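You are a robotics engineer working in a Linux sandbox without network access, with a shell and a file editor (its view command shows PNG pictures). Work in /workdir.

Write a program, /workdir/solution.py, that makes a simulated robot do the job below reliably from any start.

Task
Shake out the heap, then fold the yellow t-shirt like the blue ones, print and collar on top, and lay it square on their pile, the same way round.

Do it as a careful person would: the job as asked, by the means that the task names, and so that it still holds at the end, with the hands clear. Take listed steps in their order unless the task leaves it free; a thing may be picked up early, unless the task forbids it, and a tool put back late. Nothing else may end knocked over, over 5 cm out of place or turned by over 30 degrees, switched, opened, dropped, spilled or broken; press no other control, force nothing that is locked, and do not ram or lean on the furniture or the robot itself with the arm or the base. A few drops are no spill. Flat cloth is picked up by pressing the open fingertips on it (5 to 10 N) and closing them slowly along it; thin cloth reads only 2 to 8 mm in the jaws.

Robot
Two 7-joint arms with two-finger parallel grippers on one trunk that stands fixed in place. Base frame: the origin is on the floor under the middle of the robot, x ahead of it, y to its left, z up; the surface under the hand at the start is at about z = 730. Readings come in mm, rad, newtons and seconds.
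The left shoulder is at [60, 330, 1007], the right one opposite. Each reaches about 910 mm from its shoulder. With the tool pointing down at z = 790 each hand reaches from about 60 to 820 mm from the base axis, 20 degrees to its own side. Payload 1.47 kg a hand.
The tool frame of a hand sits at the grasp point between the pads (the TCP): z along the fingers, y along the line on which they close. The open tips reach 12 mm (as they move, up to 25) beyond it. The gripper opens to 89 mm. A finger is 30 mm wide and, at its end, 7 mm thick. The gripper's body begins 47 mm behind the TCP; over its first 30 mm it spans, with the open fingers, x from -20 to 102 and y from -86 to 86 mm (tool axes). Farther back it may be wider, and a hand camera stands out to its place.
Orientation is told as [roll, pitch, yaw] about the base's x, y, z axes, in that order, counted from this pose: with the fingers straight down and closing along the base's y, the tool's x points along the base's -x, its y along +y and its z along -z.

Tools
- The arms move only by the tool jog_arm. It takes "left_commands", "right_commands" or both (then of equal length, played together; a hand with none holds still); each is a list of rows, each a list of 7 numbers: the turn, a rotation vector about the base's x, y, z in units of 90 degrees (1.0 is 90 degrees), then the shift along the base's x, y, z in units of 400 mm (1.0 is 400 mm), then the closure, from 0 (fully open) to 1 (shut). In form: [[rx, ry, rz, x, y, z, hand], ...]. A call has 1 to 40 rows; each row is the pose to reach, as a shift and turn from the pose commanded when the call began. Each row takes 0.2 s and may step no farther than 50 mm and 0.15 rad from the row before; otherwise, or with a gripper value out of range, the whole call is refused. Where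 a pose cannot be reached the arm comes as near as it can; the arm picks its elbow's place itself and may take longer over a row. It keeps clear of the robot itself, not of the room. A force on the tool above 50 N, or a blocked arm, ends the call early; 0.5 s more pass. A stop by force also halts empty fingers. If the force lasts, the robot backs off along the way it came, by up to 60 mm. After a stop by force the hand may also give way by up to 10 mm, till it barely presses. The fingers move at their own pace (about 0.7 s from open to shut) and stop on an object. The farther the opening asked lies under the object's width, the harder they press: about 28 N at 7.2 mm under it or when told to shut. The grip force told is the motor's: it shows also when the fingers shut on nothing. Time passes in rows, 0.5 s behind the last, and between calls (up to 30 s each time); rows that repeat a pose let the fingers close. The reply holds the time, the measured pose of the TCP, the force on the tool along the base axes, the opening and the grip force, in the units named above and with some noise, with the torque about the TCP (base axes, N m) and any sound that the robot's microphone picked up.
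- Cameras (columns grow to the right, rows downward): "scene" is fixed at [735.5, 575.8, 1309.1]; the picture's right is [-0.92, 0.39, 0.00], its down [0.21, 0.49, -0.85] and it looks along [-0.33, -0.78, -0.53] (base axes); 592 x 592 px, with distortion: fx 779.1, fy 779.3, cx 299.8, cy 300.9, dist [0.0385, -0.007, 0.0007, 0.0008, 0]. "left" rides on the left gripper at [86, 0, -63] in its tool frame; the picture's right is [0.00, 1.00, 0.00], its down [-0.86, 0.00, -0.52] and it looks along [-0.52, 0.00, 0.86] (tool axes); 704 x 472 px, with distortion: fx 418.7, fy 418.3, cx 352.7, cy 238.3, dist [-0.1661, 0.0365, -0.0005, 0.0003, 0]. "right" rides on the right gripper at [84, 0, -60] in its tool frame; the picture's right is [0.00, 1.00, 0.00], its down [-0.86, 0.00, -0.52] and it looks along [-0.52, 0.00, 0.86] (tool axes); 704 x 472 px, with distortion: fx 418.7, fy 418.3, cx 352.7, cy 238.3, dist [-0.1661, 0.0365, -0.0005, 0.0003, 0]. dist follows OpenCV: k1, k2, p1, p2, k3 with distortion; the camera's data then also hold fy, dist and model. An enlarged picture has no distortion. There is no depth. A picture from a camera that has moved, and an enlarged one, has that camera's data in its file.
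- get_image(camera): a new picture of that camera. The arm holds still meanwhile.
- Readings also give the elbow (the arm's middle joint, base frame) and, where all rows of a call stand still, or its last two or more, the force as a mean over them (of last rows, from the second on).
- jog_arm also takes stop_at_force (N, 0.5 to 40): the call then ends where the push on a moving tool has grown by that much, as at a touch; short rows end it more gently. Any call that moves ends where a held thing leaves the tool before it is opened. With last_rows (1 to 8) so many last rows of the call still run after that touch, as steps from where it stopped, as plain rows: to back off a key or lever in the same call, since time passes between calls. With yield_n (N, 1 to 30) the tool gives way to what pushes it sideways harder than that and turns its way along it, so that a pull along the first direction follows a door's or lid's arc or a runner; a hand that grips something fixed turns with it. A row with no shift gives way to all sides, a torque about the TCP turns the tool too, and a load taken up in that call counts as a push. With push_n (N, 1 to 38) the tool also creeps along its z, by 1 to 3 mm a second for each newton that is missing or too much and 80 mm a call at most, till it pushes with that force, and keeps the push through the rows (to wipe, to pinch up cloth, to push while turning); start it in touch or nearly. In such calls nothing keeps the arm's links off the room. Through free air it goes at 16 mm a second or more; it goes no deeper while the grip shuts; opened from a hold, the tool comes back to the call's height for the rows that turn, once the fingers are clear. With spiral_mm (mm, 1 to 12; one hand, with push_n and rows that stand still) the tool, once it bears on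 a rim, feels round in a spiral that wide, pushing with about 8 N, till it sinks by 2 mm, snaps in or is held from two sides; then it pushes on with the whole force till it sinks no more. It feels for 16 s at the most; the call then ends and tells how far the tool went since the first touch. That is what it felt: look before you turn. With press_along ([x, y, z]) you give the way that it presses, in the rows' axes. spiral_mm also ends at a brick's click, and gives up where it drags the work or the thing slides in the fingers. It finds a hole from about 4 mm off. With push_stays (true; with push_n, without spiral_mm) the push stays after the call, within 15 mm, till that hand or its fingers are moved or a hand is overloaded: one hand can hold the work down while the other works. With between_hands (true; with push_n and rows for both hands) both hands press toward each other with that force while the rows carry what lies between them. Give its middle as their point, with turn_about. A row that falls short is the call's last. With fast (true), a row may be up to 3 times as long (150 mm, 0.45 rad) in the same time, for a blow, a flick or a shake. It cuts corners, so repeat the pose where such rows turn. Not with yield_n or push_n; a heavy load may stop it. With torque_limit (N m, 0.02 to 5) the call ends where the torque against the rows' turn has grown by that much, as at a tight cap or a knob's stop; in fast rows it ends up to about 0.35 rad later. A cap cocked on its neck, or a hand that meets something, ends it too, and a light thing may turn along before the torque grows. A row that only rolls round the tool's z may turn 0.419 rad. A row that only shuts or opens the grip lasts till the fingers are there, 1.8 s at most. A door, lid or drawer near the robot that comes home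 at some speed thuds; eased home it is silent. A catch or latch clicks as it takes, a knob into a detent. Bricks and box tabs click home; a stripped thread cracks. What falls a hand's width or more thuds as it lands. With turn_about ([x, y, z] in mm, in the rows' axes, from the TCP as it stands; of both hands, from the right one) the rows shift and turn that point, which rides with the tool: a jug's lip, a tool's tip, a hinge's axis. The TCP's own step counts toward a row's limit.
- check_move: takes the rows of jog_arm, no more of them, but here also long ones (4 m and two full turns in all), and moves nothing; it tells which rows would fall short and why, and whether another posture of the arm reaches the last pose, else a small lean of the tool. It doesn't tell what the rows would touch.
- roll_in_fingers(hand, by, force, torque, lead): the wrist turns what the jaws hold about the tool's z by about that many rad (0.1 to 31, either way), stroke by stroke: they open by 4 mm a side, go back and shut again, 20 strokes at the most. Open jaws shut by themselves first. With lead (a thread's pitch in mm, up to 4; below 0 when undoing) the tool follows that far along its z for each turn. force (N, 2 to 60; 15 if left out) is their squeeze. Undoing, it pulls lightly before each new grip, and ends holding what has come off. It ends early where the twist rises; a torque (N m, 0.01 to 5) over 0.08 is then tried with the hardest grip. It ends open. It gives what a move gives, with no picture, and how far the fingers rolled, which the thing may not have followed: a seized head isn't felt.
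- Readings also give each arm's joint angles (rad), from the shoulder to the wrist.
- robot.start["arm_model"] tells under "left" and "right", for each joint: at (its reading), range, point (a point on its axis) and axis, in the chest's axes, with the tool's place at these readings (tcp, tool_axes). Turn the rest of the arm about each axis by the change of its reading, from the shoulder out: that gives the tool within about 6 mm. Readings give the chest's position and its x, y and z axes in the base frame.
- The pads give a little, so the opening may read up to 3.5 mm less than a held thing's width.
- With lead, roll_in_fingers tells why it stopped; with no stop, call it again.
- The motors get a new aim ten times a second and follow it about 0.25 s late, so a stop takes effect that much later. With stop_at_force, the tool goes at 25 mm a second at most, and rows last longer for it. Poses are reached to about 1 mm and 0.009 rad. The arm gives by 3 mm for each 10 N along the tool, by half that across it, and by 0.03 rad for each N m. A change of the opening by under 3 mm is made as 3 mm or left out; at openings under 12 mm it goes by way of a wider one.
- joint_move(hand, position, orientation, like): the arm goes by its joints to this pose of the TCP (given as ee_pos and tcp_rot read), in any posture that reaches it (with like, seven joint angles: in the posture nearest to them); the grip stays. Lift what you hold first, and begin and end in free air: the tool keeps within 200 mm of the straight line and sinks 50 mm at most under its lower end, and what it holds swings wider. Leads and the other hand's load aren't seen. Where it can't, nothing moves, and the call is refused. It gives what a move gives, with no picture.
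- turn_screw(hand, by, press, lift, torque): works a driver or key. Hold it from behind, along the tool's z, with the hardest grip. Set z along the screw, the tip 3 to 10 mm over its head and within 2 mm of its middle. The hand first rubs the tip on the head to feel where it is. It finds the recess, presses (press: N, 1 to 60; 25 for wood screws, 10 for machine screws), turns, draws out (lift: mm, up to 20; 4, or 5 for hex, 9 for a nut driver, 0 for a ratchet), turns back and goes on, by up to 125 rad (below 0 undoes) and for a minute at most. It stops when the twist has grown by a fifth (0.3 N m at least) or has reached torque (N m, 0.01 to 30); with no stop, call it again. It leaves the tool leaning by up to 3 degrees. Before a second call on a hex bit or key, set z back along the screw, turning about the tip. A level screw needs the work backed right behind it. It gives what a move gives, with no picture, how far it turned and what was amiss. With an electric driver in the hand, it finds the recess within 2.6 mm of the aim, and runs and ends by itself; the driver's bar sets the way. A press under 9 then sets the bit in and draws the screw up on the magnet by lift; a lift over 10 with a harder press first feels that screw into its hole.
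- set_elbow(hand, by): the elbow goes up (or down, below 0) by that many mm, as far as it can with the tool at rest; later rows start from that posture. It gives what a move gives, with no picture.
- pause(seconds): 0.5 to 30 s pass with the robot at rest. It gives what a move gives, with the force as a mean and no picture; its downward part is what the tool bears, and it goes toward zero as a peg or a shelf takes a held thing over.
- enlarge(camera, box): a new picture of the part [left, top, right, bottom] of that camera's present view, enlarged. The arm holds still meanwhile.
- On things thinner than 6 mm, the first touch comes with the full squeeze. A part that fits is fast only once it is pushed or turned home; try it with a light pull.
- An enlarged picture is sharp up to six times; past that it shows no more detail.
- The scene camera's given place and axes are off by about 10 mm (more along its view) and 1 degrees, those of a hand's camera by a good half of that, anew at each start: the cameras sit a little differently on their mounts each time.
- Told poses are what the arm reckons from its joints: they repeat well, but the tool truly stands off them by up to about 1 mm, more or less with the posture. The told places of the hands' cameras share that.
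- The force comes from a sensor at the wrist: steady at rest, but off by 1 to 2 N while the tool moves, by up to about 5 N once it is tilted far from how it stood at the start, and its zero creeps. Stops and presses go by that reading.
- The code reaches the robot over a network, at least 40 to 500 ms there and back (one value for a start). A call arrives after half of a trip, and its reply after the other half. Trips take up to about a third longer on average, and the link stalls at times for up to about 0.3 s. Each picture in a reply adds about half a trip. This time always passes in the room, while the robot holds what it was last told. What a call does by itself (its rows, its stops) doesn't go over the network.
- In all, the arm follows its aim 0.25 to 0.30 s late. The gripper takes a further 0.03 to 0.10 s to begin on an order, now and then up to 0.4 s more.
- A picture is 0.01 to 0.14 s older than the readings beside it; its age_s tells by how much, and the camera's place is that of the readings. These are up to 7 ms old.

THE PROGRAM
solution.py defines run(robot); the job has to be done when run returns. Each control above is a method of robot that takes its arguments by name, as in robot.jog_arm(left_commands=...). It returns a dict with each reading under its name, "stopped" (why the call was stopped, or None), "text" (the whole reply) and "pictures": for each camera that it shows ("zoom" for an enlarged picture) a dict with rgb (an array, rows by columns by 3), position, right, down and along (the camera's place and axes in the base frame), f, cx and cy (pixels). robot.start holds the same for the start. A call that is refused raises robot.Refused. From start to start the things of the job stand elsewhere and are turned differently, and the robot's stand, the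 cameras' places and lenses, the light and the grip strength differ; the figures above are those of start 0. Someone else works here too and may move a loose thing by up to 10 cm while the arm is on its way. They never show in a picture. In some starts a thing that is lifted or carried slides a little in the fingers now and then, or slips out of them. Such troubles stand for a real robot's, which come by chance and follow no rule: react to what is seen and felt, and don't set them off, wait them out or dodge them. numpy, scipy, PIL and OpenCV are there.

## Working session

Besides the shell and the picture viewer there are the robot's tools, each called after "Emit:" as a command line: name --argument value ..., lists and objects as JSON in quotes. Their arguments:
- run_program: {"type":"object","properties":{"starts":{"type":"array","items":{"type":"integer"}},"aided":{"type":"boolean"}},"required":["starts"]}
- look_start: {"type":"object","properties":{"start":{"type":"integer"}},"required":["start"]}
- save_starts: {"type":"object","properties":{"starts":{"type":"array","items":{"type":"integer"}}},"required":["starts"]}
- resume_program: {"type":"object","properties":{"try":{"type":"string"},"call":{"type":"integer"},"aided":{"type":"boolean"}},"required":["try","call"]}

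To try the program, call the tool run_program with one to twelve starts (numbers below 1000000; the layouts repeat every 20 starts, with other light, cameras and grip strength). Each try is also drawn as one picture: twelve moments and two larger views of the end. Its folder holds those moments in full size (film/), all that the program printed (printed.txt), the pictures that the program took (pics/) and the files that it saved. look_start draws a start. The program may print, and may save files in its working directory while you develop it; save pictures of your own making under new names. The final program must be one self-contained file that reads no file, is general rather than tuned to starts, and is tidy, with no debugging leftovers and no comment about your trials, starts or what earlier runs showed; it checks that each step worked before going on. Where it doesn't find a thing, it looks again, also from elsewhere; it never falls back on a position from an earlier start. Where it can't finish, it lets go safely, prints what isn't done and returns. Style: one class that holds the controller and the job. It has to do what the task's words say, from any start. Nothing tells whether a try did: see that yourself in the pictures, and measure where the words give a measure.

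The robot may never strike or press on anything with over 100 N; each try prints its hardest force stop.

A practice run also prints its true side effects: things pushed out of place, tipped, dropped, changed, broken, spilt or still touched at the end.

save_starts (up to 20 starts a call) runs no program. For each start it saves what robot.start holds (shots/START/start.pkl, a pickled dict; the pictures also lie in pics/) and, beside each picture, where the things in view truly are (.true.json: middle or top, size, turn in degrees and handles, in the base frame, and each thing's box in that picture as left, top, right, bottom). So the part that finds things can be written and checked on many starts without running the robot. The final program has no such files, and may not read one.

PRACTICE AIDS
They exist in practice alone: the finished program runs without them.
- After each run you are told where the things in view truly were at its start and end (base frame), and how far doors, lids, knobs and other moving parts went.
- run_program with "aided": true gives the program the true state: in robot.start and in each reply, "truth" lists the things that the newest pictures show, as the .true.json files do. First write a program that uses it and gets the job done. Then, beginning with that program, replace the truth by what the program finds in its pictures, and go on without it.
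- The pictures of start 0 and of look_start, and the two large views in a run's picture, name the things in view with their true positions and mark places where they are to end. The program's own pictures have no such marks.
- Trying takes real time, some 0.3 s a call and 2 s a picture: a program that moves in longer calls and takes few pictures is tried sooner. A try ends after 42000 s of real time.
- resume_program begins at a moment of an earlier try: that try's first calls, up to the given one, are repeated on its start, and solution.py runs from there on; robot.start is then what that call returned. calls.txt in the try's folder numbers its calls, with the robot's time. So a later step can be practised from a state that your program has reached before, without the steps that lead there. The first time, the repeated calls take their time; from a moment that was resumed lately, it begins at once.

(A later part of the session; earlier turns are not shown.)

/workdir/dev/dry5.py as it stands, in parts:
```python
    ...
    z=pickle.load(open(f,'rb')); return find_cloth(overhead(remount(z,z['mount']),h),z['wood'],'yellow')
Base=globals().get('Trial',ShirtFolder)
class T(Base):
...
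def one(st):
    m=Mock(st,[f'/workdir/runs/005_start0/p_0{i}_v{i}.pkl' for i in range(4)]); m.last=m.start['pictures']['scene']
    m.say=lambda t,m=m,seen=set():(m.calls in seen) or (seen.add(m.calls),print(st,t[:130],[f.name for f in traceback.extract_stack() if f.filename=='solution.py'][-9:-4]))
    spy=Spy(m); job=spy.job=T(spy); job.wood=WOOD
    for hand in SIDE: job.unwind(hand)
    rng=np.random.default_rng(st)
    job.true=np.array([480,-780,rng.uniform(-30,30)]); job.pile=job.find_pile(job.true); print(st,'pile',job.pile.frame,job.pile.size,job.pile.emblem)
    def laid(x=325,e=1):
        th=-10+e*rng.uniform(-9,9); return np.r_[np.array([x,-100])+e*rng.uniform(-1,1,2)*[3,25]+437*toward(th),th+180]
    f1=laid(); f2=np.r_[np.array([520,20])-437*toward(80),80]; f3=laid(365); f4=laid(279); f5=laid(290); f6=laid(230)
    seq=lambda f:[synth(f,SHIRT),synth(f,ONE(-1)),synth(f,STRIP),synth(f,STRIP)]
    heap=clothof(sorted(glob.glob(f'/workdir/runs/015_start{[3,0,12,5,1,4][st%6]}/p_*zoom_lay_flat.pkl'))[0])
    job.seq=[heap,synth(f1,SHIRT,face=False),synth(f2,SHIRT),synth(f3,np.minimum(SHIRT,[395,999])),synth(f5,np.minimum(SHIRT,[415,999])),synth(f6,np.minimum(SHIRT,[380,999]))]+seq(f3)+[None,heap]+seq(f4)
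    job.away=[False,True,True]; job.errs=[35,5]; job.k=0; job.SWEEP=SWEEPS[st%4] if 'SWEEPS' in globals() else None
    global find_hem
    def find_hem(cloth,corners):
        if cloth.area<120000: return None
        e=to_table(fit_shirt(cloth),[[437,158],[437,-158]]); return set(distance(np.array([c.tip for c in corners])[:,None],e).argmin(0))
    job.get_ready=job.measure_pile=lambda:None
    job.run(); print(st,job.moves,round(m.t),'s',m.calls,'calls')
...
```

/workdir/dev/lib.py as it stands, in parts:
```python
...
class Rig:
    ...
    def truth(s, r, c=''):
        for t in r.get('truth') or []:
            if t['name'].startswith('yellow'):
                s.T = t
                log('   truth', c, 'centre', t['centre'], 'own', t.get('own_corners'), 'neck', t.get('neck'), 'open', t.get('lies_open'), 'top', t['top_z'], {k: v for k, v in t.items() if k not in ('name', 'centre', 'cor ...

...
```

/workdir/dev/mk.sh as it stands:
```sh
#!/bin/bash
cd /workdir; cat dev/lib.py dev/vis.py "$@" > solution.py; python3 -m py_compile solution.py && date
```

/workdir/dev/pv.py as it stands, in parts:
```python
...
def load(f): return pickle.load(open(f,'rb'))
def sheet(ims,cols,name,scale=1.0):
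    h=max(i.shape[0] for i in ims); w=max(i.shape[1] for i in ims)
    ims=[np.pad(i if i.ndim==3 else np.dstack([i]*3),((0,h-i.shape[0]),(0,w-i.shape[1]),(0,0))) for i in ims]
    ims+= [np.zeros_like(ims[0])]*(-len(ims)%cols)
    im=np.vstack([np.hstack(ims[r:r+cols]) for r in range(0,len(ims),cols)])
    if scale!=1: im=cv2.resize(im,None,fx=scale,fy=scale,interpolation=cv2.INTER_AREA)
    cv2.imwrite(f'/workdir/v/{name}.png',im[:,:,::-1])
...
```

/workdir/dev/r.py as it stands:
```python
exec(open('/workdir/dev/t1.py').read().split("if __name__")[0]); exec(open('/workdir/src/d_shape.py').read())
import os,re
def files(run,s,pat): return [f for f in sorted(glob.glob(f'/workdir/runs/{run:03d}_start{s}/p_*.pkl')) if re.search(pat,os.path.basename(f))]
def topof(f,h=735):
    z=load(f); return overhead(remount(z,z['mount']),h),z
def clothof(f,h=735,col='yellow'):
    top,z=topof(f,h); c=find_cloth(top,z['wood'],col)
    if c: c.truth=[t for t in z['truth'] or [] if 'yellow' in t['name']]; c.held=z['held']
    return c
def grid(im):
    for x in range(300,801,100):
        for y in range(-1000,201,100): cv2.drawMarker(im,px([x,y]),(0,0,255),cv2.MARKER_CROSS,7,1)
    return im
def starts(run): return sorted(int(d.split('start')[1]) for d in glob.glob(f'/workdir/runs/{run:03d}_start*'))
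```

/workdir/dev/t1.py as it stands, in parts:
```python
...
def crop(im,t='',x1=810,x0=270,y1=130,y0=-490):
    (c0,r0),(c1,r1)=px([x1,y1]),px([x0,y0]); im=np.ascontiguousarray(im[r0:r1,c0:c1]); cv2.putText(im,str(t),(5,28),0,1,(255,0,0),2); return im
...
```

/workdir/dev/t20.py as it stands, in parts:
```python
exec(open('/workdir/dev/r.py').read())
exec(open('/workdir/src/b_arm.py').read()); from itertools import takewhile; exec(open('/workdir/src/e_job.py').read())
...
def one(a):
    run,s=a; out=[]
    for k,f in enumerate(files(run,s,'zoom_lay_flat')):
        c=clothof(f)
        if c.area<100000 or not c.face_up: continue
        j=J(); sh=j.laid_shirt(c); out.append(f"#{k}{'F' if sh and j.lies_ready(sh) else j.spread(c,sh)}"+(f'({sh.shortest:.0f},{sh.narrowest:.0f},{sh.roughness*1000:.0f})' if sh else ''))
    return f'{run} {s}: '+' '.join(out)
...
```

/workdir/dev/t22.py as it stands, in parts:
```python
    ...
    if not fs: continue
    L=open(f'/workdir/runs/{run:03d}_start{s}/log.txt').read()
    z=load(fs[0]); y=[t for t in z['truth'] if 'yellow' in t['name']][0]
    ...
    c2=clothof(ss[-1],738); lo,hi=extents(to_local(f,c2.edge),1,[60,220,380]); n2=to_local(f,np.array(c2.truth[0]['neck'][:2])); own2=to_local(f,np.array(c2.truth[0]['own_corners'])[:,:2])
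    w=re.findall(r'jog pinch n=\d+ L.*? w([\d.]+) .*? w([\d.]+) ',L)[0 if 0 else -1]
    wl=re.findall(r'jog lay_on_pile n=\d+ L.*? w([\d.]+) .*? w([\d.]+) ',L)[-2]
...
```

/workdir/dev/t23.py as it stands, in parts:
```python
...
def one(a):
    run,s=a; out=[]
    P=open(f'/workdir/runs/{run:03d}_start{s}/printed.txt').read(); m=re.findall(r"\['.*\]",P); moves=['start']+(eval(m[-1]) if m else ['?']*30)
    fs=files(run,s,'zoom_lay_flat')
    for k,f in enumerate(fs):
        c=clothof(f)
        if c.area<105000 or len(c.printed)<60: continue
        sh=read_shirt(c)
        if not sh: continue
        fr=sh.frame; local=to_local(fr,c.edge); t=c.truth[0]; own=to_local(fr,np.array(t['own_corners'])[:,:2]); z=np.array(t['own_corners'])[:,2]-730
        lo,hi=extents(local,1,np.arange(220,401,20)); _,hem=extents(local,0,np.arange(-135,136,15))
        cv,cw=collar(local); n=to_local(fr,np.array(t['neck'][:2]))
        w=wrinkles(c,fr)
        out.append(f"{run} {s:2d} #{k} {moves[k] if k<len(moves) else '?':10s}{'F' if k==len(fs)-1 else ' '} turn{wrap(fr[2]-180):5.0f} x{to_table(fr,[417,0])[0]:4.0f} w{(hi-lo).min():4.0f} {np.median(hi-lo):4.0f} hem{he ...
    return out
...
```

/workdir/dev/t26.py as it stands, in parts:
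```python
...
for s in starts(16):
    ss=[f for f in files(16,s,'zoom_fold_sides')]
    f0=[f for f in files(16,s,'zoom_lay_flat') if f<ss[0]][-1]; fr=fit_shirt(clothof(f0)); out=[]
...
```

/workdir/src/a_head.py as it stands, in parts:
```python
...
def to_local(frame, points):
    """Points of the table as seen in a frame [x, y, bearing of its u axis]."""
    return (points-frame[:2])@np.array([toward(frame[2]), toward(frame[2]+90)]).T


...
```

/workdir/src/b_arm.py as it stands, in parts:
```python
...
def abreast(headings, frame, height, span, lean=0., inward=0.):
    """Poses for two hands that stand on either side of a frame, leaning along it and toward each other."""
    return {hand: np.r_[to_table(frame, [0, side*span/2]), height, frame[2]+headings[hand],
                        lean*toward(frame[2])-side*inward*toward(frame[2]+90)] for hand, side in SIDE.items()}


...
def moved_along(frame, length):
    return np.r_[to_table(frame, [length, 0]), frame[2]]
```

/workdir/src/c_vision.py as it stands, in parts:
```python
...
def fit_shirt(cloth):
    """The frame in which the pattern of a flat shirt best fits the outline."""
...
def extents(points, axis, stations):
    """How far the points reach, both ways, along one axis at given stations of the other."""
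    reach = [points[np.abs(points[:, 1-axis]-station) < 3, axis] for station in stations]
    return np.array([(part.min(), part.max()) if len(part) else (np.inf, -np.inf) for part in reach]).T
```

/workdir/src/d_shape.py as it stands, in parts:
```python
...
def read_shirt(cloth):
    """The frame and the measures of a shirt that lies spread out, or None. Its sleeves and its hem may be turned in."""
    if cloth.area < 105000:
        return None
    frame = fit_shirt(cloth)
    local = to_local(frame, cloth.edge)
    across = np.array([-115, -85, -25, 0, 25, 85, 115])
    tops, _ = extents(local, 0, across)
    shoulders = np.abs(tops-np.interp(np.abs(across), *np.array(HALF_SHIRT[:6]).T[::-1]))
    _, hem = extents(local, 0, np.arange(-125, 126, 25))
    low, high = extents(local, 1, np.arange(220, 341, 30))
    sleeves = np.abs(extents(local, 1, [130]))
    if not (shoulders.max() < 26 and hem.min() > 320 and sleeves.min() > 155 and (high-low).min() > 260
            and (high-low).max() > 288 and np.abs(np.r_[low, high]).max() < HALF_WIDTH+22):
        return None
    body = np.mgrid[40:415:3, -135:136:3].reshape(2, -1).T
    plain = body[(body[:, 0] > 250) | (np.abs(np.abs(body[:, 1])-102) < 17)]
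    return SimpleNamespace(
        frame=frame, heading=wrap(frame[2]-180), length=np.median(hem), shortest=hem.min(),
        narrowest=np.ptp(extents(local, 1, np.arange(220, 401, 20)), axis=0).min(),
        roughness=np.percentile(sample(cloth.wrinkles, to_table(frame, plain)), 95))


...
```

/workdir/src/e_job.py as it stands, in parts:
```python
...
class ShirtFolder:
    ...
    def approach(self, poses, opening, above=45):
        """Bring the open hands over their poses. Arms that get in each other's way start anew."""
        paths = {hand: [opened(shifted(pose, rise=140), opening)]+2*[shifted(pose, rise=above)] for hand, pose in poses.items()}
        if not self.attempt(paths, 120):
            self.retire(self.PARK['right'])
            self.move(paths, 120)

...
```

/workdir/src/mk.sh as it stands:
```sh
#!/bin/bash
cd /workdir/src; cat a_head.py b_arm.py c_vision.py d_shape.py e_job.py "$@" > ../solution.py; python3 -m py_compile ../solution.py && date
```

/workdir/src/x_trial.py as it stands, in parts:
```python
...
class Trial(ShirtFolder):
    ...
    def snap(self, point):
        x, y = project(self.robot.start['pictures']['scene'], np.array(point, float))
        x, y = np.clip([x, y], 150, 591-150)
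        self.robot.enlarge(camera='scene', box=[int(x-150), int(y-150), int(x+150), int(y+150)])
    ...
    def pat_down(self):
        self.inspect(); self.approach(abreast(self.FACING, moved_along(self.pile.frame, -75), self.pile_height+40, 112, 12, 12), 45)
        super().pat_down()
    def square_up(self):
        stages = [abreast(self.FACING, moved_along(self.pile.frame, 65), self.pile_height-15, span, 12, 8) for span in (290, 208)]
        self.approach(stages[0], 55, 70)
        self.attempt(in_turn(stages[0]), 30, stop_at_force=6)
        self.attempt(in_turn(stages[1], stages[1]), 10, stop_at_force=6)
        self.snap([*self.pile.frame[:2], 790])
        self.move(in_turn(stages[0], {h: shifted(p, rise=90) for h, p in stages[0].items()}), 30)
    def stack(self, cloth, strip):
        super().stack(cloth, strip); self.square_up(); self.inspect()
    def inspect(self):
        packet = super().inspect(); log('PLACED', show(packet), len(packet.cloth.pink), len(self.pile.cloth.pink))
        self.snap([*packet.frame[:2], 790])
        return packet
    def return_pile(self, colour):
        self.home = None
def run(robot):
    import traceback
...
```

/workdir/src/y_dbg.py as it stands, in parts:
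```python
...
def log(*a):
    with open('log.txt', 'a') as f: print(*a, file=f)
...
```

```bash
cd /workdir/src; python3 - <<'EOF'
t=open('x_trial.py').read().replace("""    def return_pile(self, colour):
        self.home = None
""","")
open('x_trial.py','w').write(t)
t=open('../dev/dry5.py').read()
t=t.replace("job.errs=[35,5]; job.k=0; job.SWEEP=SWEEPS[st%4] if 'SWEEPS' in globals() else None","job.errs=[35,5,5,5,5,5]; job.k=0; job.GRIPS=(A,B)[st%2] if 'VARIANTS' in globals() else job.GRIPS")
t=t.replace("Base=globals()","_rs=read_shirt\ndef read_shirt(c):\n    s=_rs(c)\n    if s and s.shortest<420: s.roughness=.08\n    return s\nBase=globals()")
open('../dev/dry5.py','w').write(t)
EOF
./mk.sh y_dbg.py y_keys.py x_trial.py; cd ../dev; timeout 550 python3 dry5.py 0 1 2 3 2>&1 | cut -c1-260 | tail -40
```

```text
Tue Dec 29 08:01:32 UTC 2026
0 pile [ 479.9 -780.     8.4] [215.9 175.9] [-32.6  35.1]
0 ['shaken', 'turned', 'laid', 'smoothed', 'smoothed', 'drawn back', 'folded'] 228 s 100 calls
3 pile [ 479.9 -780.1  -24.7] [216.  176.3] [-32.9  35.9]
3 MOCK call 77 row 6 left short by 9 at [ 358. -370.  982.] q [ 0.8  0.4  0.4  1.6 -0.4  0.8  3. ] ['fold_and_stack', 'stack', 'stack', 'pat_down', 'approach']
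3 MOCK call 78 row 0 left short by 9 at [ 359. -372.  887.] q [ 0.8  0.4  0.4  1.6 -0.4  0.8  3. ] ['stack', 'stack', 'pat_down', 'approach', 'retire']
3 MOCK call 82 row 5 left short by 6 at [ 364. -263.  995.] q [ 0.3  0.2  0.8  1.9 -0.2  0.8  2.8] ['stack', 'stack', 'pat_down', 'approach', 'move']
put_down NoneType: None
3 MOCK call 83 row 0 left short by 19 at [ 359. -372.  887.] q [ 0.3  0.2  0.8  1.9 -0.2  0.8  2.8] ['run', 'fold_and_stack', 'put_down']
3 MOCK call 84 row 0 left short by 22 at [ 359. -372.  937.] q [ 0.3  0.2  0.8  1.9 -0.2  0.8  2.8] ['run', 'fold_and_stack', 'clear_pile', 'look_at_work', 'retire']
3 MOCK call 143 row 6 left short by 7 at [ 358. -406.  980.] q [ 0.8  0.5  0.4  1.6 -0.4  0.7  3.1] ['fold_and_stack', 'stack', 'stack', 'pat_down', 'approach']
3 MOCK call 144 row 0 left short by 6 at [ 358. -407.  886.] q [ 0.8  0.5  0.4  1.6 -0.4  0.7  3.1] ['stack', 'stack', 'pat_down', 'approach', 'retire']
3 MOCK call 148 row 5 left short by 7 at [ 364. -294.  994.] q [ 0.3  0.2  0.8  1.9 -0.2  0.7  2.8] ['stack', 'stack', 'pat_down', 'approach', 'move']
Not done: folding the shirt and stacking it neatly, because a move was stopped.
put_down RuntimeError: a move was stopped
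3 MOCK call 149 row 0 left short by 13 at [ 358. -407.  886.] q [ 0.3  0.2  0.8  1.9 -0.2  0.7  2.8] ['run', 'give_up', 'put_down']
3 MOCK call 150 row 0 left short by 17 at [ 358. -407.  936.] q [ 0.3  0.2  0.8  1.9 -0.2  0.7  2.8] ['run', 'give_up', 'retire']
3 ['shaken', 'turned', 'laid', 'smoothed', 'smoothed', 'drawn back', 'folded', 'shaken', 'folded'] 385 s 158 calls
1 pile [ 479.9 -779.9    0.8] [216.1 175.1] [-33.2  35.3]
1 ['shaken', 'turned', 'laid', 'smoothed', 'smoothed', 'drawn back', 'folded'] 227 s 100 calls
2 pile [ 479.8 -779.9  -14.4] [215.3 176.6] [-33.4  35.2]
2 ['shaken', 'turned', 'laid', 'smoothed', 'smoothed', 'drawn back', 'folded'] 228 s 100 calls
```

```bash
cd /workdir/runs; grep -h -E 'jog (lay_on_pile|pat_down)' 015_start*/log.txt 016_start*/log.txt | grep -c . ; grep -E 'jog (lay_on_pile|pat_down)' 015_start*/log.txt 016_start*/log.txt | grep -E 'reach' | sed -E 's/\] w.*\] (left|right) hand/ \1/' | cut -c1-260; python3 - <<'EOF'
import pickle
s=pickle.load(open('/workdir/shots/3/start.pkl','rb')); m=s['arm_model']['left']
print([j['range'] for j in m['joints']] if isinstance(m,dict) and 'joints' in m else m)
EOF
grep -h -E 'jog lay_on_pile' 016_start*/log.txt | awk 'NR%3==0' | sed -E 's/.* L (\[[^]]*\]).*q(\[[^]]*\]) R.*/\1 \2/'
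```

```text
120
{'at': [0.66514, -0.35675, -0.2789, 2.21971, -0.1014, 1.26763, -2.7084], 'range': [[-3.05433, 3.05433], [-2.02458, 2.05949], [-3.05433, 3.05433], [-0.05236, 3.15905], [-3.05433, 3.05433], [-1.65806, 3.10669], [-3.05433, 3.05433]], 'point': [[60.0, 330.0, 0.0], [60.0, 330.0, 0.0], [-20.5, 393.2, 274.5], [25.6, 375.3, 292.2], [346.5, 235.5, 263.5], [346.5, 235.5, 263.5], [415.4, 203.7, 166.4]], 'axis': [[0.0, 0.0, -1.0], [0.6171, 0.7869, 0.0], [0.2748, -0.2155, -0.937], [0.3904, 0.9156, -0.0961], [-0.8662, 0.4006, 0.2987], [0.4199, 0.9076, 0.0005], [-0.0001, -0.0005, 1.0]], 'slides': [False, False, False, False, False, False, False], 'tcp': [415.5, 203.7, 16.7], 'tool_axes': [[-1.0, 0.0001, -0.0001], [0.0001, 1.0, 0.0005], [0.0001, 0.0005, -1.0]]}
[ 356.2 -295.9  819.2] [ 0.8  0.8  0.5  1.4 -0.4  0.8  2.9]
[ 351.5 -285.2  821.4] [ 0.7  0.8  0.5  1.4 -0.4  0.8  3. ]
[ 357.8 -317.1  816.1] [-1.5 -1.1  2.1  1.2  1.1  1.1  2.2]
[ 346.1 -319.9  819.3] [1.1 0.8 0.  1.3 0.1 0.8 2.8]
[ 354.3 -304.9  823.2] [ 0.7  0.9  0.7  1.3 -0.6  0.9  3. ]
[ 351.6 -296.2  818.3] [ 0.7  0.9  0.5  1.4 -0.4  0.8  2.9]
[ 350.5 -266.7  820.7] [ 0.7  0.7  0.5  1.6 -0.4  0.7  2.9]
[ 346.8 -309.8  820.5] [-1.3 -1.2  1.9  1.3  1.3  1.2  2.3]
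[ 356.3 -283.5  816.5] [ 0.7  0.8  0.6  1.4 -0.5  0.8  2.9]
[ 348.4 -317.9  817.9] [-1.4 -1.2  1.9  1.2  1.3  1.2  2.3]
[ 351.  -285.7  822.3] [ 1.   0.7  0.1  1.5 -0.   0.8  2.7]
```

```bash
cd /workdir/src; python3 - <<'EOF'
t=open('x_trial.py').read()
t=t.replace("""        self.inspect(); self.approach(abreast(self.FACING, moved_along(self.pile.frame, -75), self.pile_height+40, 112, 12, 12), 45)
""","""        self.snap([*self.pile.frame[:2], 790])
""")
t=t.replace("super().stack(cloth, strip); self.square_up(); self.inspect()","""super().stack(cloth, strip)
        try: self.square_up()
        except RuntimeError: pass
        self.inspect()""")
open('x_trial.py','w').write(t)
EOF
./mk.sh y_dbg.py y_keys.py x_trial.py; cd ../dev; timeout 550 python3 dry5.py 3 4 5 6 2>&1 | cut -c1-260 | tail -20; cat ../src/y_keys.py | cut -c1-200
```

```text
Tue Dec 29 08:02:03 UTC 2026
3 pile [ 479.9 -780.1  -24.7] [216.  176.3] [-32.9  35.9]
3 ['shaken', 'turned', 'laid', 'smoothed', 'smoothed', 'drawn back', 'folded'] 216 s 96 calls
6 pile [ 479.9 -780.1    2.4] [216.5 176.1] [-32.2  35.2]
6 ['shaken', 'turned', 'laid', 'smoothed', 'smoothed', 'drawn back', 'folded'] 221 s 98 calls
4 pile [ 479.4 -780.3   26.6] [216.2 176.1] [-32.4  34.7]
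4 ['shaken', 'turned', 'laid', 'smoothed', 'smoothed', 'drawn back', 'folded'] 221 s 98 calls
5 pile [ 479.8 -780.1   18.2] [215.5 175.9] [-33.2  34.6]
5 ['shaken', 'turned', 'laid', 'smoothed', 'smoothed', 'drawn back', 'folded'] 223 s 98 calls

KEYS = {3: [791.0, 418.7, 418.7, 880.4, 358.5, 1440.2, 412.8, -209.2, 1043.9, 119.6, 111.3, 86.9, 153.5, 140.5, 102.0], 23: [734.1, 418.7, 418.7, 602.5, -529.7, 1433.0, 424.3, -185.3, 1051.5, 146.4, 1
def start_number(robot):
    s = robot.start; p = s['pictures']
    key = [p['scene']['f'], p['right']['f'], p['left']['f'], *p['scene']['position'], *s['right_ee_pos'], *(p[c]['rgb'].mean((0, 1))[i] for c in ('scene', 'right') for i in range(3))]
    return min(KEYS, key=lambda k: distance(KEYS[k], key))
```

Emit:
run_program --starts '[10,4,5,6,13,18,19,3,14,9,15,16]' --aided true

```text
start 10: the program ran to its end; ended at 299 s after 140 calls; force stops 0; side effects: none; picture: runs/019_start10/film.png
truly, at the start (base frame, mm): yellow t-shirt middle [542.0, -161.0, 757.0], its own corners (two of the hem, then the upper outer ends) [[550.0, -154.0, 731.0], [492.0, -165.0, 731.0], [453.0, -171.0, 732.0], [632.0, -146.0, 731.0]], the middle of its top edge [445.0, -115.0, 733.0], 24% lying open
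truly, at the end (base frame, mm): yellow t-shirt middle [476.0, -860.0, 794.0], its own corners (two of the hem, then the upper outer ends) [[531.0, -784.0, 793.0], [582.0, -926.0, 793.0], [536.0, -820.0, 799.0], [517.0, -866.0, 794.0]], the middle of its top edge [586.0, -839.0, 784.0], 30% lying open
['shaken', 'laid', 'smoothed', 'folded']

start 4: the program ran to its end; ended at 335 s after 157 calls; force stops 0; side effects: none; picture: runs/019_start4/film.png
truly, at the start (base frame, mm): yellow t-shirt middle [523.0, -148.0, 757.0], its own corners (two of the hem, then the upper outer ends) [[517.0, -139.0, 731.0], [522.0, -197.0, 731.0], [523.0, -238.0, 732.0], [518.0, -56.0, 731.0]], the middle of its top edge [467.0, -239.0, 733.0], 24% lying open
truly, at the end (base frame, mm): yellow t-shirt middle [524.0, -736.0, 795.0], its own corners (two of the hem, then the upper outer ends) [[599.0, -676.0, 788.0], [620.0, -731.0, 785.0], [551.0, -680.0, 799.0], [573.0, -730.0, 804.0]], the middle of its top edge [624.0, -699.0, 784.0], 28% lying open
['shaken', 'laid', 'smoothed', 'drawn back', 'laid', 'folded']

start 5: the program ran to its end; ended at 406 s after 168 calls; force stops 0; side effects: none; picture: runs/019_start5/film.png
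truly, at the start (base frame, mm): yellow t-shirt middle [509.0, -159.0, 757.0], its own corners (two of the hem, then the upper outer ends) [[499.0, -159.0, 731.0], [552.0, -183.0, 731.0], [588.0, -201.0, 732.0], [426.0, -119.0, 731.0]], the middle of its top edge [562.0, -252.0, 733.0], 24% lying open
truly, at the end (base frame, mm): yellow t-shirt middle [477.0, -809.0, 795.0], its own corners (two of the hem, then the upper outer ends) [[567.0, -811.0, 788.0], [551.0, -879.0, 786.0], [532.0, -783.0, 798.0], [528.0, -840.0, 794.0]], the middle of its top edge [581.0, -845.0, 784.0], 29% lying open
['shaken', 'laid', 'smoothed', 'smoothed', 'drawn back', 'laid', 'folded']

start 6: the program ran to its end; ended at 356 s after 165 calls; force stops 0; side effects: none; picture: runs/019_start6/film.png
truly, at the start (base frame, mm): yellow t-shirt middle [528.0, -148.0, 757.0], its own corners (two of the hem, then the upper outer ends) [[525.0, -138.0, 731.0], [512.0, -195.0, 731.0], [502.0, -234.0, 732.0], [550.0, -59.0, 731.0]], the middle of its top edge [447.0, -219.0, 733.0], 24% lying open; die sandwich leaflet middle [959.0, 386.0, 863.0], turned -90.0 degrees
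truly, at the end (base frame, mm): yellow t-shirt middle [505.0, -771.0, 797.0], its own corners (two of the hem, then the upper outer ends) [[592.0, -741.0, 784.0], [583.0, -826.0, 786.0], [568.0, -731.0, 807.0], [542.0, -794.0, 794.0]], the middle of its top edge [616.0, -763.0, 784.0], 28% lying open
['shaken', 'laid', 'smoothed', 'smoothed', 'drawn back', 'laid', 'folded']

start 13: the program ran to its end; ended at 251 s after 133 calls; force stops 0; side effects: none; picture: runs/019_start13/film.png
truly, at the start (base frame, mm): yellow t-shirt middle [533.0, -150.0, 757.0], its own corners (two of the hem, then the upper outer ends) [[533.0, -139.0, 731.0], [504.0, -190.0, 731.0], [484.0, -225.0, 732.0], [579.0, -70.0, 731.0]], the middle of its top edge [435.0, -195.0, 733.0], 25% lying open
truly, at the end (base frame, mm): yellow t-shirt middle [515.0, -726.0, 796.0], its own corners (two of the hem, then the upper outer ends) [[589.0, -665.0, 784.0], [621.0, -754.0, 791.0], [565.0, -690.0, 806.0], [575.0, -727.0, 795.0]], the middle of its top edge [619.0, -707.0, 784.0], 28% lying open
['shaken', 'laid', 'smoothed', 'folded']

start 18: the program ran to its end; ended at 345 s after 164 calls; force stops 0; side effects: none; picture: runs/019_start18/film.png
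truly, at the start (base frame, mm): yellow t-shirt middle [513.0, -153.0, 757.0], its own corners (two of the hem, then the upper outer ends) [[503.0, -149.0, 731.0], [542.0, -193.0, 731.0], [568.0, -224.0, 732.0], [454.0, -83.0, 731.0]], the middle of its top edge [523.0, -259.0, 733.0], 24% lying open
truly, at the end (base frame, mm): yellow t-shirt middle [475.0, -821.0, 796.0], its own corners (two of the hem, then the upper outer ends) [[555.0, -728.0, 787.0], [542.0, -847.0, 795.0], [530.0, -790.0, 798.0], [535.0, -816.0, 793.0]], the middle of its top edge [578.0, -802.0, 784.0], 28% lying open
['shaken', 'laid', 'smoothed', 'drawn back', 'laid', 'folded']

start 19: the program ran to its end; ended at 502 s after 205 calls; force stops 0; side effects: none; picture: runs/019_start19/film.png
truly, at the start (base frame, mm): yellow t-shirt middle [539.0, -154.0, 757.0], its own corners (two of the hem, then the upper outer ends) [[543.0, -145.0, 731.0], [495.0, -178.0, 731.0], [462.0, -200.0, 732.0], [615.0, -104.0, 731.0]], the middle of its top edge [431.0, -152.0, 733.0], 24% lying open
truly, at the end (base frame, mm): yellow t-shirt middle [458.0, -716.0, 796.0], its own corners (two of the hem, then the upper outer ends) [[517.0, -670.0, 795.0], [537.0, -748.0, 796.0], [505.0, -702.0, 790.0], [491.0, -690.0, 797.0]], the middle of its top edge [571.0, -688.0, 784.0], 29% lying open
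['shaken', 'laid', 'smoothed', 'shaken', 'laid', 'laid', 'shaken', 'shaken', 'turned', 'laid', 'folded']

start 3: the program ran to its end; ended at 401 s after 178 calls; force stops 0; side effects: none; picture: runs/019_start3/film.png
truly, at the start (base frame, mm): yellow t-shirt middle [516.0, -151.0, 757.0], its own corners (two of the hem, then the upper outer ends) [[506.0, -145.0, 731.0], [537.0, -195.0, 731.0], [557.0, -230.0, 732.0], [469.0, -71.0, 731.0]], the middle of its top edge [507.0, -258.0, 733.0], 24% lying open
truly, at the end (base frame, mm): yellow t-shirt middle [484.0, -717.0, 796.0], its own corners (two of the hem, then the upper outer ends) [[571.0, -707.0, 788.0], [549.0, -741.0, 801.0], [524.0, -713.0, 801.0], [537.0, -741.0, 802.0]], the middle of its top edge [587.0, -744.0, 784.0], 26% lying open
['shaken', 'laid', 'smoothed', 'drawn back', 'laid', 'laid', 'laid', 'folded']

start 14: the program ran to its end; ended at 314 s after 142 calls; force stops 0; side effects: none; picture: runs/019_start14/film.png
truly, at the start (base frame, mm): yellow t-shirt middle [532.0, -181.0, 757.0], its own corners (two of the hem, then the upper outer ends) [[540.0, -188.0, 731.0], [519.0, -133.0, 731.0], [506.0, -95.0, 732.0], [563.0, -267.0, 731.0]], the middle of its top edge [560.0, -77.0, 733.0], 24% lying open
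truly, at the end (base frame, mm): yellow t-shirt middle [503.0, -830.0, 794.0], its own corners (two of the hem, then the upper outer ends) [[582.0, -792.0, 787.0], [606.0, -876.0, 788.0], [548.0, -782.0, 802.0], [552.0, -836.0, 787.0]], the middle of its top edge [610.0, -794.0, 784.0], 29% lying open
['shaken', 'turned', 'laid', 'folded']

start 9: the program ran to its end; ended at 356 s after 146 calls; force stops 0; side effects: none; picture: runs/019_start9/film.png
truly, at the start (base frame, mm): yellow t-shirt middle [515.0, -178.0, 757.0], its own corners (two of the hem, then the upper outer ends) [[513.0, -189.0, 731.0], [550.0, -143.0, 731.0], [576.0, -113.0, 732.0], [456.0, -249.0, 731.0]], the middle of its top edge [619.0, -151.0, 733.0], 24% lying open
truly, at the end (base frame, mm): yellow t-shirt middle [494.0, -862.0, 795.0], its own corners (two of the hem, then the upper outer ends) [[568.0, -804.0, 797.0], [599.0, -915.0, 787.0], [547.0, -818.0, 799.0], [521.0, -866.0, 795.0]], the middle of its top edge [604.0, -860.0, 784.0], 28% lying open
['shaken', 'turned', 'laid', 'folded']

start 15: the program ran to its end; ended at 507 s after 228 calls; force stops 0; side effects: none; picture: runs/019_start15/film.png
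truly, at the start (base frame, mm): yellow t-shirt middle [518.0, -173.0, 758.0], its own corners (two of the hem, then the upper outer ends) [[482.0, -228.0, 732.0], [573.0, -227.0, 732.0], [608.0, -206.0, 731.0], [426.0, -190.0, 731.0]], the middle of its top edge [569.0, -85.0, 732.0], 20% lying open
truly, at the end (base frame, mm): yellow t-shirt middle [454.0, -754.0, 796.0], its own corners (two of the hem, then the upper outer ends) [[547.0, -714.0, 786.0], [521.0, -834.0, 791.0], [503.0, -742.0, 799.0], [492.0, -753.0, 787.0]], the middle of its top edge [562.0, -774.0, 784.0], 28% lying open
['shaken', 'shaken', 'laid', 'laid', 'laid', 'laid', 'shaken', 'laid', 'smoothed', 'drawn back', 'smoothed', 'laid', 'folded']

start 16: the program ran to its end; ended at 471 s after 221 calls; force stops 0; side effects: none; picture: runs/019_start16/film.png
truly, at the start (base frame, mm): yellow t-shirt middle [531.0, -174.0, 758.0], its own corners (two of the hem, then the upper outer ends) [[573.0, -224.0, 732.0], [598.0, -136.0, 732.0], [588.0, -96.0, 731.0], [521.0, -267.0, 731.0]], the middle of its top edge [460.0, -100.0, 732.0], 21% lying open
truly, at the end (base frame, mm): yellow t-shirt middle [504.0, -832.0, 797.0], its own corners (two of the hem, then the upper outer ends) [[572.0, -783.0, 793.0], [579.0, -850.0, 787.0], [547.0, -809.0, 804.0], [556.0, -805.0, 783.0]], the middle of its top edge [608.0, -795.0, 784.0], 28% lying open
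['shaken', 'shaken', 'laid', 'smoothed', 'shaken', 'shaken', 'shaken', 'shaken', 'shaken', 'laid', 'smoothed', 'folded']
```

```bash
cd /workdir/dev; cat > t27.py <<'EOF'
exec(open('/workdir/dev/r.py').read())
run=int(sys.argv[1]); ims=[]
hand=lambda fs:[f for f in fs if abs(load(f)['along'][2])>.9]
for s in starts(run):
    L=open(f'/workdir/runs/{run:03d}_start{s}/log.txt').read()
    al=files(run,s,'zoom_(inspect|pat_down|square_up)')
    for f in [g for g in files(run,s,'') if g<al[0]][::-1]:
        b=[t for t in load(f)['truth'] if 'blue' in t['name']]
        if b: b=b[0]; break
    fr=np.r_[b['centre'][:2],b['yaw']+90]
    ss=hand(files(run,s,'zoom_fold_sides'))[-2:]
    f0=[f for f in files(run,s,'zoom_lay_flat') if f<ss[0]][-1]; f=fit_shirt(clothof(f0))
    c2=clothof(ss[-1],738); lo,hi=extents(to_local(f,c2.edge),1,[60,220,380]); n2=to_local(f,np.array(c2.truth[0]['neck'][:2]))
    l0,r0=n2[1]-lo[0],hi[0]-n2[1]
    w=re.findall(r'jog pinch n=\d+ L.*? w([\d.]+) .*? w([\d.]+) ',L[L.index('GRIP'):])[::1]
    print(s,re.search(r'VARIANT \d+ \((.*?\))',L)[1],f'strip L{l0:.0f} R{r0:.0f} mid {hi[1]-lo[1]:.0f} hem {hi[2]-lo[2]:.0f}',w)
    for g in [al[0]]+hand(al):
        y=[t for t in load(g)['truth'] if 'yellow' in t['name']][0]
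        c=to_local(fr,np.array(y['corners'])[:,:2]); n=to_local(fr,np.array(y['neck'][:2])); o=to_local(fr,np.array(y['own_corners'])[:,:2])
        print('    fold u',c[:2,0].round(),'v',c[:2,1].round(),'sh',c[[3,2],1].round(),'w',(c[0,1]-c[1,1]).round(),(c[3,1]-c[2,1]).round(),'neck',n.round(),'flare',round(c[3,1]-n[1]-l0),round(n[1]-c[2,1]-r0),'hem',o[:2,1].round(),'top',y['top_z']-782)
    for g in hand(al):
        c=load(g)['position']; ims.append(crop(topof(g,792)[0],f'{s}',c[0]+170,c[0]-130,c[1]+150,c[1]-150))
sheet(ims,6,'a',1.1)
EOF
python3 t27.py 19
```

```text
3 (65, 16, 4) strip L73 R86 mid 164 hem 165 [('6.1', '6.4')]
    fold u [-104. -105.] v [ 81. -75.] sh [ 71. -86.] w 156.0 158.0 neck [94. -1.] flare 0 -1 hem [28. -7.] top 47.0
    fold u [-104. -103.] v [ 84. -76.] sh [ 76. -88.] w 161.0 164.0 neck [98. -2.] flare 5 0 hem [31. -8.] top 40.0
    fold u [-105. -103.] v [ 85. -75.] sh [ 77. -86.] w 160.0 163.0 neck [97.  0.] flare 4 0 hem [32. -5.] top 40.0
4 (65, 16, 4) strip L78 R90 mid 171 hem 178 [('5.9', '5.9')]
    fold u [-104. -104.] v [ 88. -85.] sh [ 87. -92.] w 173.0 178.0 neck [98. -6.] flare 15 -5 hem [ 26. -35.] top 39.0
    fold u [-105. -105.] v [ 88. -87.] sh [ 88. -96.] w 175.0 184.0 neck [99. -5.] flare 15 1 hem [ 25. -34.] top 36.0
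    fold u [-106. -106.] v [ 88. -87.] sh [ 88. -92.] w 175.0 179.0 neck [99. -6.] flare 16 -5 hem [ 25. -34.] top 36.0
5 (85, 12, 3) strip L78 R91 mid 175 hem 176 [('6.8', '7.6')]
    fold u [-109. -104.] v [ 85. -91.] sh [104. -90.] w 176.0 195.0 neck [102.   7.] flare 19 7 hem [ 34. -35.] top 37.0
    fold u [-111. -105.] v [ 86. -91.] sh [ 99. -89.] w 177.0 188.0 neck [101.   7.] flare 13 6 hem [ 35. -35.] top 33.0
    fold u [-111. -105.] v [ 87. -91.] sh [103. -90.] w 178.0 194.0 neck [101.   6.] flare 19 6 hem [ 34. -35.] top 33.0
6 (65, 16, 4) strip L65 R98 mid 161 hem 171 [('6.7', '6.4')]
    fold u [-108.  -98.] v [ 74. -80.] sh [105. -89.] w 154.0 194.0 neck [105.  18.] flare 22 9 hem [ 39. -48.] top 43.0
    fold u [-111.  -99.] v [ 77. -82.] sh [108. -89.] w 159.0 197.0 neck [104.  19.] flare 24 10 hem [ 39. -47.] top 40.0
    fold u [-111.  -99.] v [ 77. -82.] sh [104. -88.] w 159.0 192.0 neck [104.  19.] flare 20 9 hem [ 39. -47.] top 40.0
9 (65, 16, 4) strip L86 R79 mid 169 hem 176 [('7.8', '6.3')]
    fold u [-101. -107.] v [ 81. -86.] sh [  78. -113.] w 167.0 191.0 neck [103. -16.] flare 7 19 hem [ 43. -69.] top 39.0
    fold u [-102. -110.] v [ 82. -87.] sh [  80. -114.] w 169.0 194.0 neck [104. -16.] flare 10 20 hem [ 43. -69.] top 32.0
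    fold u [-104. -110.] v [ 81. -87.] sh [  81. -101.] w 168.0 181.0 neck [103. -14.] flare 9 8 hem [ 46. -68.] top 32.0
10 (85, 12, 3) strip L90 R79 mid 179 hem 176 [('6.3', '6.3')]
    fold u [-109. -118.] v [ 97. -86.] sh [  70. -109.] w 183.0 180.0 neck [ 98. -15.] flare -4 15 hem [ 55. -98.] top 37.0
    fold u [-109. -117.] v [ 98. -87.] sh [  73. -108.] w 185.0 181.0 neck [ 98. -14.] flare -3 15 hem [ 55. -98.] top 32.0
    fold u [-111. -117.] v [ 98. -86.] sh [  75. -108.] w 184.0 183.0 neck [ 98. -11.] flare -4 17 hem [ 56. -94.] top 32.0
13 (85, 12, 3) strip L89 R76 mid 176 hem 175 [('6.4', '7.3')]
    fold u [-112. -103.] v [ 82. -86.] sh [ 99. -96.] w 168.0 194.0 neck [ 93. -10.] flare 19 10 hem [ 41. -53.] top 39.0
    fold u [-113. -109.] v [ 84. -86.] sh [101. -96.] w 170.0 196.0 neck [93. -9.] flare 20 11 hem [ 40. -53.] top 35.0
    fold u [-112. -109.] v [ 84. -85.] sh [101. -95.] w 169.0 195.0 neck [94. -9.] flare 20 10 hem [ 40. -53.] top 35.0
14 (85, 12, 3) strip L72 R93 mid 165 hem 170 [('7.2', '6.8')]
    fold u [-105. -107.] v [ 81. -80.] sh [ 88. -87.] w 161.0 175.0 neck [105.   1.] flare 15 -5 hem [ 13. -75.] top 34.0
    fold u [-106. -109.] v [ 83. -81.] sh [ 89. -86.] w 164.0 175.0 neck [105.   3.] flare 14 -4 hem [ 14. -74.] top 31.0
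    fold u [-107. -110.] v [ 82. -82.] sh [ 88. -86.] w 164.0 174.0 neck [105.   2.] flare 14 -5 hem [ 13. -75.] top 32.0
15 (85, 12, 3) strip L81 R88 mid 172 hem 177 [('6.1', '7.6')]
    fold u [-102. -102.] v [ 85. -82.] sh [ 87. -90.] w 167.0 176.0 neck [104.   8.] flare -2 9 hem [ 65. -60.] top 44.0
    fold u [-104. -103.] v [ 87. -81.] sh [ 89. -90.] w 169.0 179.0 neck [104.   8.] flare 1 10 hem [ 64. -60.] top 37.0
    fold u [-104. -104.] v [ 88. -80.] sh [ 89. -90.] w 169.0 179.0 neck [105.   7.] flare 1 10 hem [ 64. -60.] top 37.0
16 (65, 16, 4) strip L77 R86 mid 167 hem 173 [('7.5', '5.2')]
    fold u [-102. -101.] v [ 81. -93.] sh [ 91. -78.] w 173.0 168.0 neck [104.  13.] flare 0 5 hem [ 35. -30.] top 47.0
    fold u [-111. -107.] v [ 77. -94.] sh [ 94. -79.] w 171.0 173.0 neck [100.  13.] flare 4 6 hem [ 36. -31.] top 42.0
    fold u [-111. -107.] v [ 78. -93.] sh [ 94. -78.] w 171.0 172.0 neck [101.  13.] flare 3 6 hem [ 36. -30.] top 42.0
18 (65, 16, 4) strip L74 R86 mid 157 hem 161 [('5.6', '4.4'), ('7.6', '4.8')]
    fold u [-112. -114.] v [ 79. -80.] sh [ 113. -105.] w 159.0 218.0 neck [90. 10.] flare 29 30 hem [ 89. -28.] top 39.0
    fold u [-113. -120.] v [ 82. -80.] sh [ 114. -105.] w 162.0 219.0 neck [89. 10.] flare 30 30 hem [ 88. -27.] top 35.0
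    fold u [-113. -121.] v [ 83. -79.] sh [ 114. -105.] w 162.0 219.0 neck [89. 10.] flare 30 30 hem [ 88. -27.] top 35.0
19 (85, 12, 3) strip L83 R78 mid 166 hem 169 [('7.3', '6.5')]
    fold u [-109. -104.] v [ 82. -77.] sh [ 89. -76.] w 159.0 165.0 neck [108.   1.] flare 5 -1 hem [ 31. -48.] top 42.0
    fold u [-110. -108.] v [ 84. -81.] sh [ 91. -94.] w 165.0 185.0 neck [108.   2.] flare 6 18 hem [ 32. -48.] top 37.0
    fold u [-111. -108.] v [ 85. -79.] sh [ 92. -88.] w 164.0 180.0 neck [108.   4.] flare 5 14 hem [ 33. -47.] top 37.0
```

View /workdir/v/a.png

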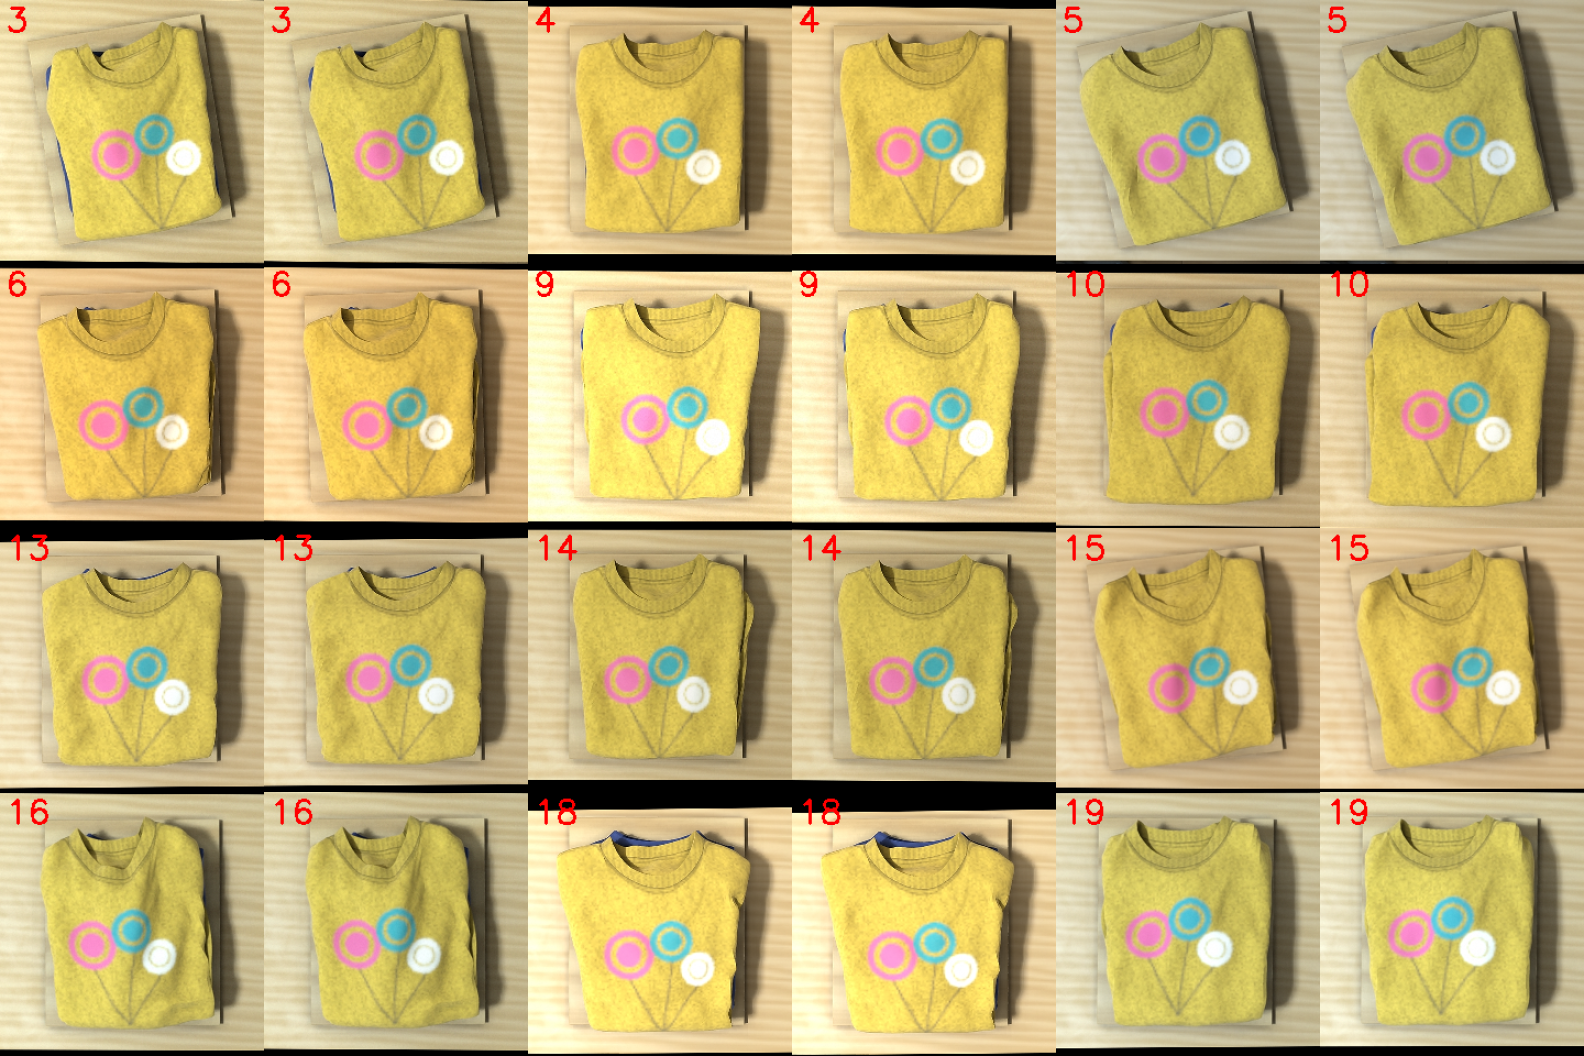

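```bash
cd /workdir/dev; for s in 3 15 16 19 18 5 6 4; do echo "== $s"; grep -E '^(SHIRT|MOVE|TROUBLE)' ../runs/019_start$s/log.txt | sed -E "s/'frame': \[[^]]*\], //; s/'//g; s/\.0//g; s/heading: -?[0-9]+, //" | tr '\n' ';' | sed 's/MOVE //g; s/SHIRT//g; s/shortest/s/g; s/narrowest/w/g; s/roughness/r/g; s/length/l/g; s/: /=/g; s/, / /g'; echo; done; cat t9.py; N=7 python3 t9.py 19 3 15 19
```

```text
== 3
shaken;laid; False {l=403 s=391 w=249 r=0.133 ahead=11 aside=-6 askew=1};smoothed; False {l=429 s=360 w=276 r=0.119 ahead=-60 aside=-20 askew=2};drawn back;laid; False {l=438 s=437 w=293 r=068 ahead=-0 aside=-6 askew=-1};laid; False {l=434 s=428 w=293 r=056 ahead=14 aside=-6 askew=2};laid; True {l=433 s=428 w=299 r=031 ahead=2 aside=-2 askew=0};
== 15
shaken;shaken;laid;laid;laid;laid;shaken;laid; False {l=386 s=379 w=49 r=089 ahead=8 aside=-22 askew=6};smoothed; False {l=390 s=329 w=28 r=0.238 ahead=-104 aside=-29 askew=5};drawn back; False {l=403 s=347 w=172 r=087 ahead=-0 aside=-39 askew=4};smoothed; False {l=433 s=376 w=276 r=074 ahead=-20 aside=-46 askew=5};laid; True {l=430 s=417 w=301 r=05 ahead=-4 aside=-6 askew=-3};
== 16
shaken;shaken;laid; False {l=414 s=352 w=248 r=093 ahead=25 aside=7 askew=-6};smoothed; False {l=433 s=413 w=288 r=042 ahead=-31 aside=-3 askew=-4};shaken;shaken;shaken;shaken;shaken;laid; False {l=415 s=408 w=280 r=085 ahead=20 aside=-15 askew=4};smoothed; True {l=432 s=429 w=308 r=025 ahead=7 aside=-9 askew=3};
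== 19
shaken;laid; False {l=402 s=387 w=213 r=071 ahead=4 aside=-6 askew=-1};smoothed; False {l=437 s=420 w=304 r=031 ahead=-16 aside=4 askew=-1};shaken;laid;laid;shaken;shaken;turned;laid; True {l=436 s=435 w=295 r=049 ahead=3 aside=-1 askew=2};
== 18
shaken;laid; False {l=403 s=389 w=194 r=096 ahead=9 aside=-2 askew=7};smoothed; False {l=430 s=417 w=307 r=063 ahead=-62 aside=5 askew=3};drawn back; False {l=436 s=431 w=310 r=093 ahead=6 aside=-13 askew=4};laid; True {l=437 s=436 w=311 r=02 ahead=4 aside=-3 askew=-1};TROUBLE the shirt isnt folded neatly;
== 5
shaken;laid; False {l=404 s=390 w=235 r=098 ahead=9 aside=-5 askew=5};smoothed; False {l=417 s=406 w=303 r=065 ahead=-24 aside=7 askew=5};smoothed; False {l=411 s=394 w=265 r=082 ahead=-79 aside=-11 askew=3};drawn back;laid; True {l=436 s=434 w=309 r=022 ahead=4 aside=-4 askew=0};
== 6
shaken;laid; False {l=407 s=400 w=261 r=0.122 ahead=11 aside=0 askew=-0};smoothed; False {l=413 s=411 w=291 r=084 ahead=-29 aside=1 askew=-2};smoothed; False {l=416 s=385 w=227 r=096 ahead=-75 aside=25 askew=-8};drawn back; False {l=416 s=410 w=305 r=069 ahead=-2 aside=-1 askew=-9};laid; True {l=434 s=432 w=306 r=02 ahead=10 aside=1 askew=-0};
== 4
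shaken;laid; False {l=403 s=389 w=230 r=073 ahead=6 aside=-3 askew=4};smoothed; False {l=411 s=409 w=308 r=069 ahead=-80 aside=-48 askew=9};drawn back; False {l=436 s=433 w=301 r=055 ahead=12 aside=-58 askew=11};laid; True {l=436 s=435 w=312 r=02 ahead=9 aside=-1 askew=-1};
exec(open('/workdir/dev/r.py').read())
run=int(sys.argv[1]); ims=[]; N=int(os.environ.get("N",7))
for s in map(int,sys.argv[2:]):
    L=open(f'/workdir/runs/{run:03d}_start{s}/log.txt').read().split('\n')
    row=[]
    for f in files(run,s,"zoom_lay_flat")[int(os.environ.get("O",0)):][:N]:
        n=int(os.path.basename(f)[2:5]); top,z=topof(f); im=top.copy()
        i=[k for k,l in enumerate(L) if l.startswith(f'   pic {n} zoom')][0]; note=''
        for l in L[i+1:]:
            if 'zoom' in l: break
            if l.startswith('SPREAD'):
                note+='H' if l.split()[1]=='True' else 'S'
                for a,col in zip(re.findall(r'\[(.*?)\]',l),((255,0,0),(0,0,255))):
                    p=np.array([float(x) for x in a.split(',')]); cv2.line(im,px(p[:2]+16*toward(p[3]+90)),px(p[:2]-16*toward(p[3]+90)),col,4)
            if 'left the tool' in l: note+='!'
            if 'put_down' in l and 'P' not in note: note+='P'
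            if 'out of reach' in l: note+='R'
            if 'other arm' in l: note+='A'
            if 'drag_in' in l and 'D' not in note: note+='D'
        t=[t for t in z['truth'] or [] if 'yellow' in t['name']]
        if t:
            for k,c in enumerate(t[0]['own_corners']): cv2.circle(im,px(c),7,(0,160,0) if k<2 else (255,0,255),2)
        row.append(crop(im,f'{s} {note}',830,270,130,-500))
    ims+=row+[np.zeros_like(row[0])]*(N-len(row))
sheet(ims,N,'a',0.55)
```

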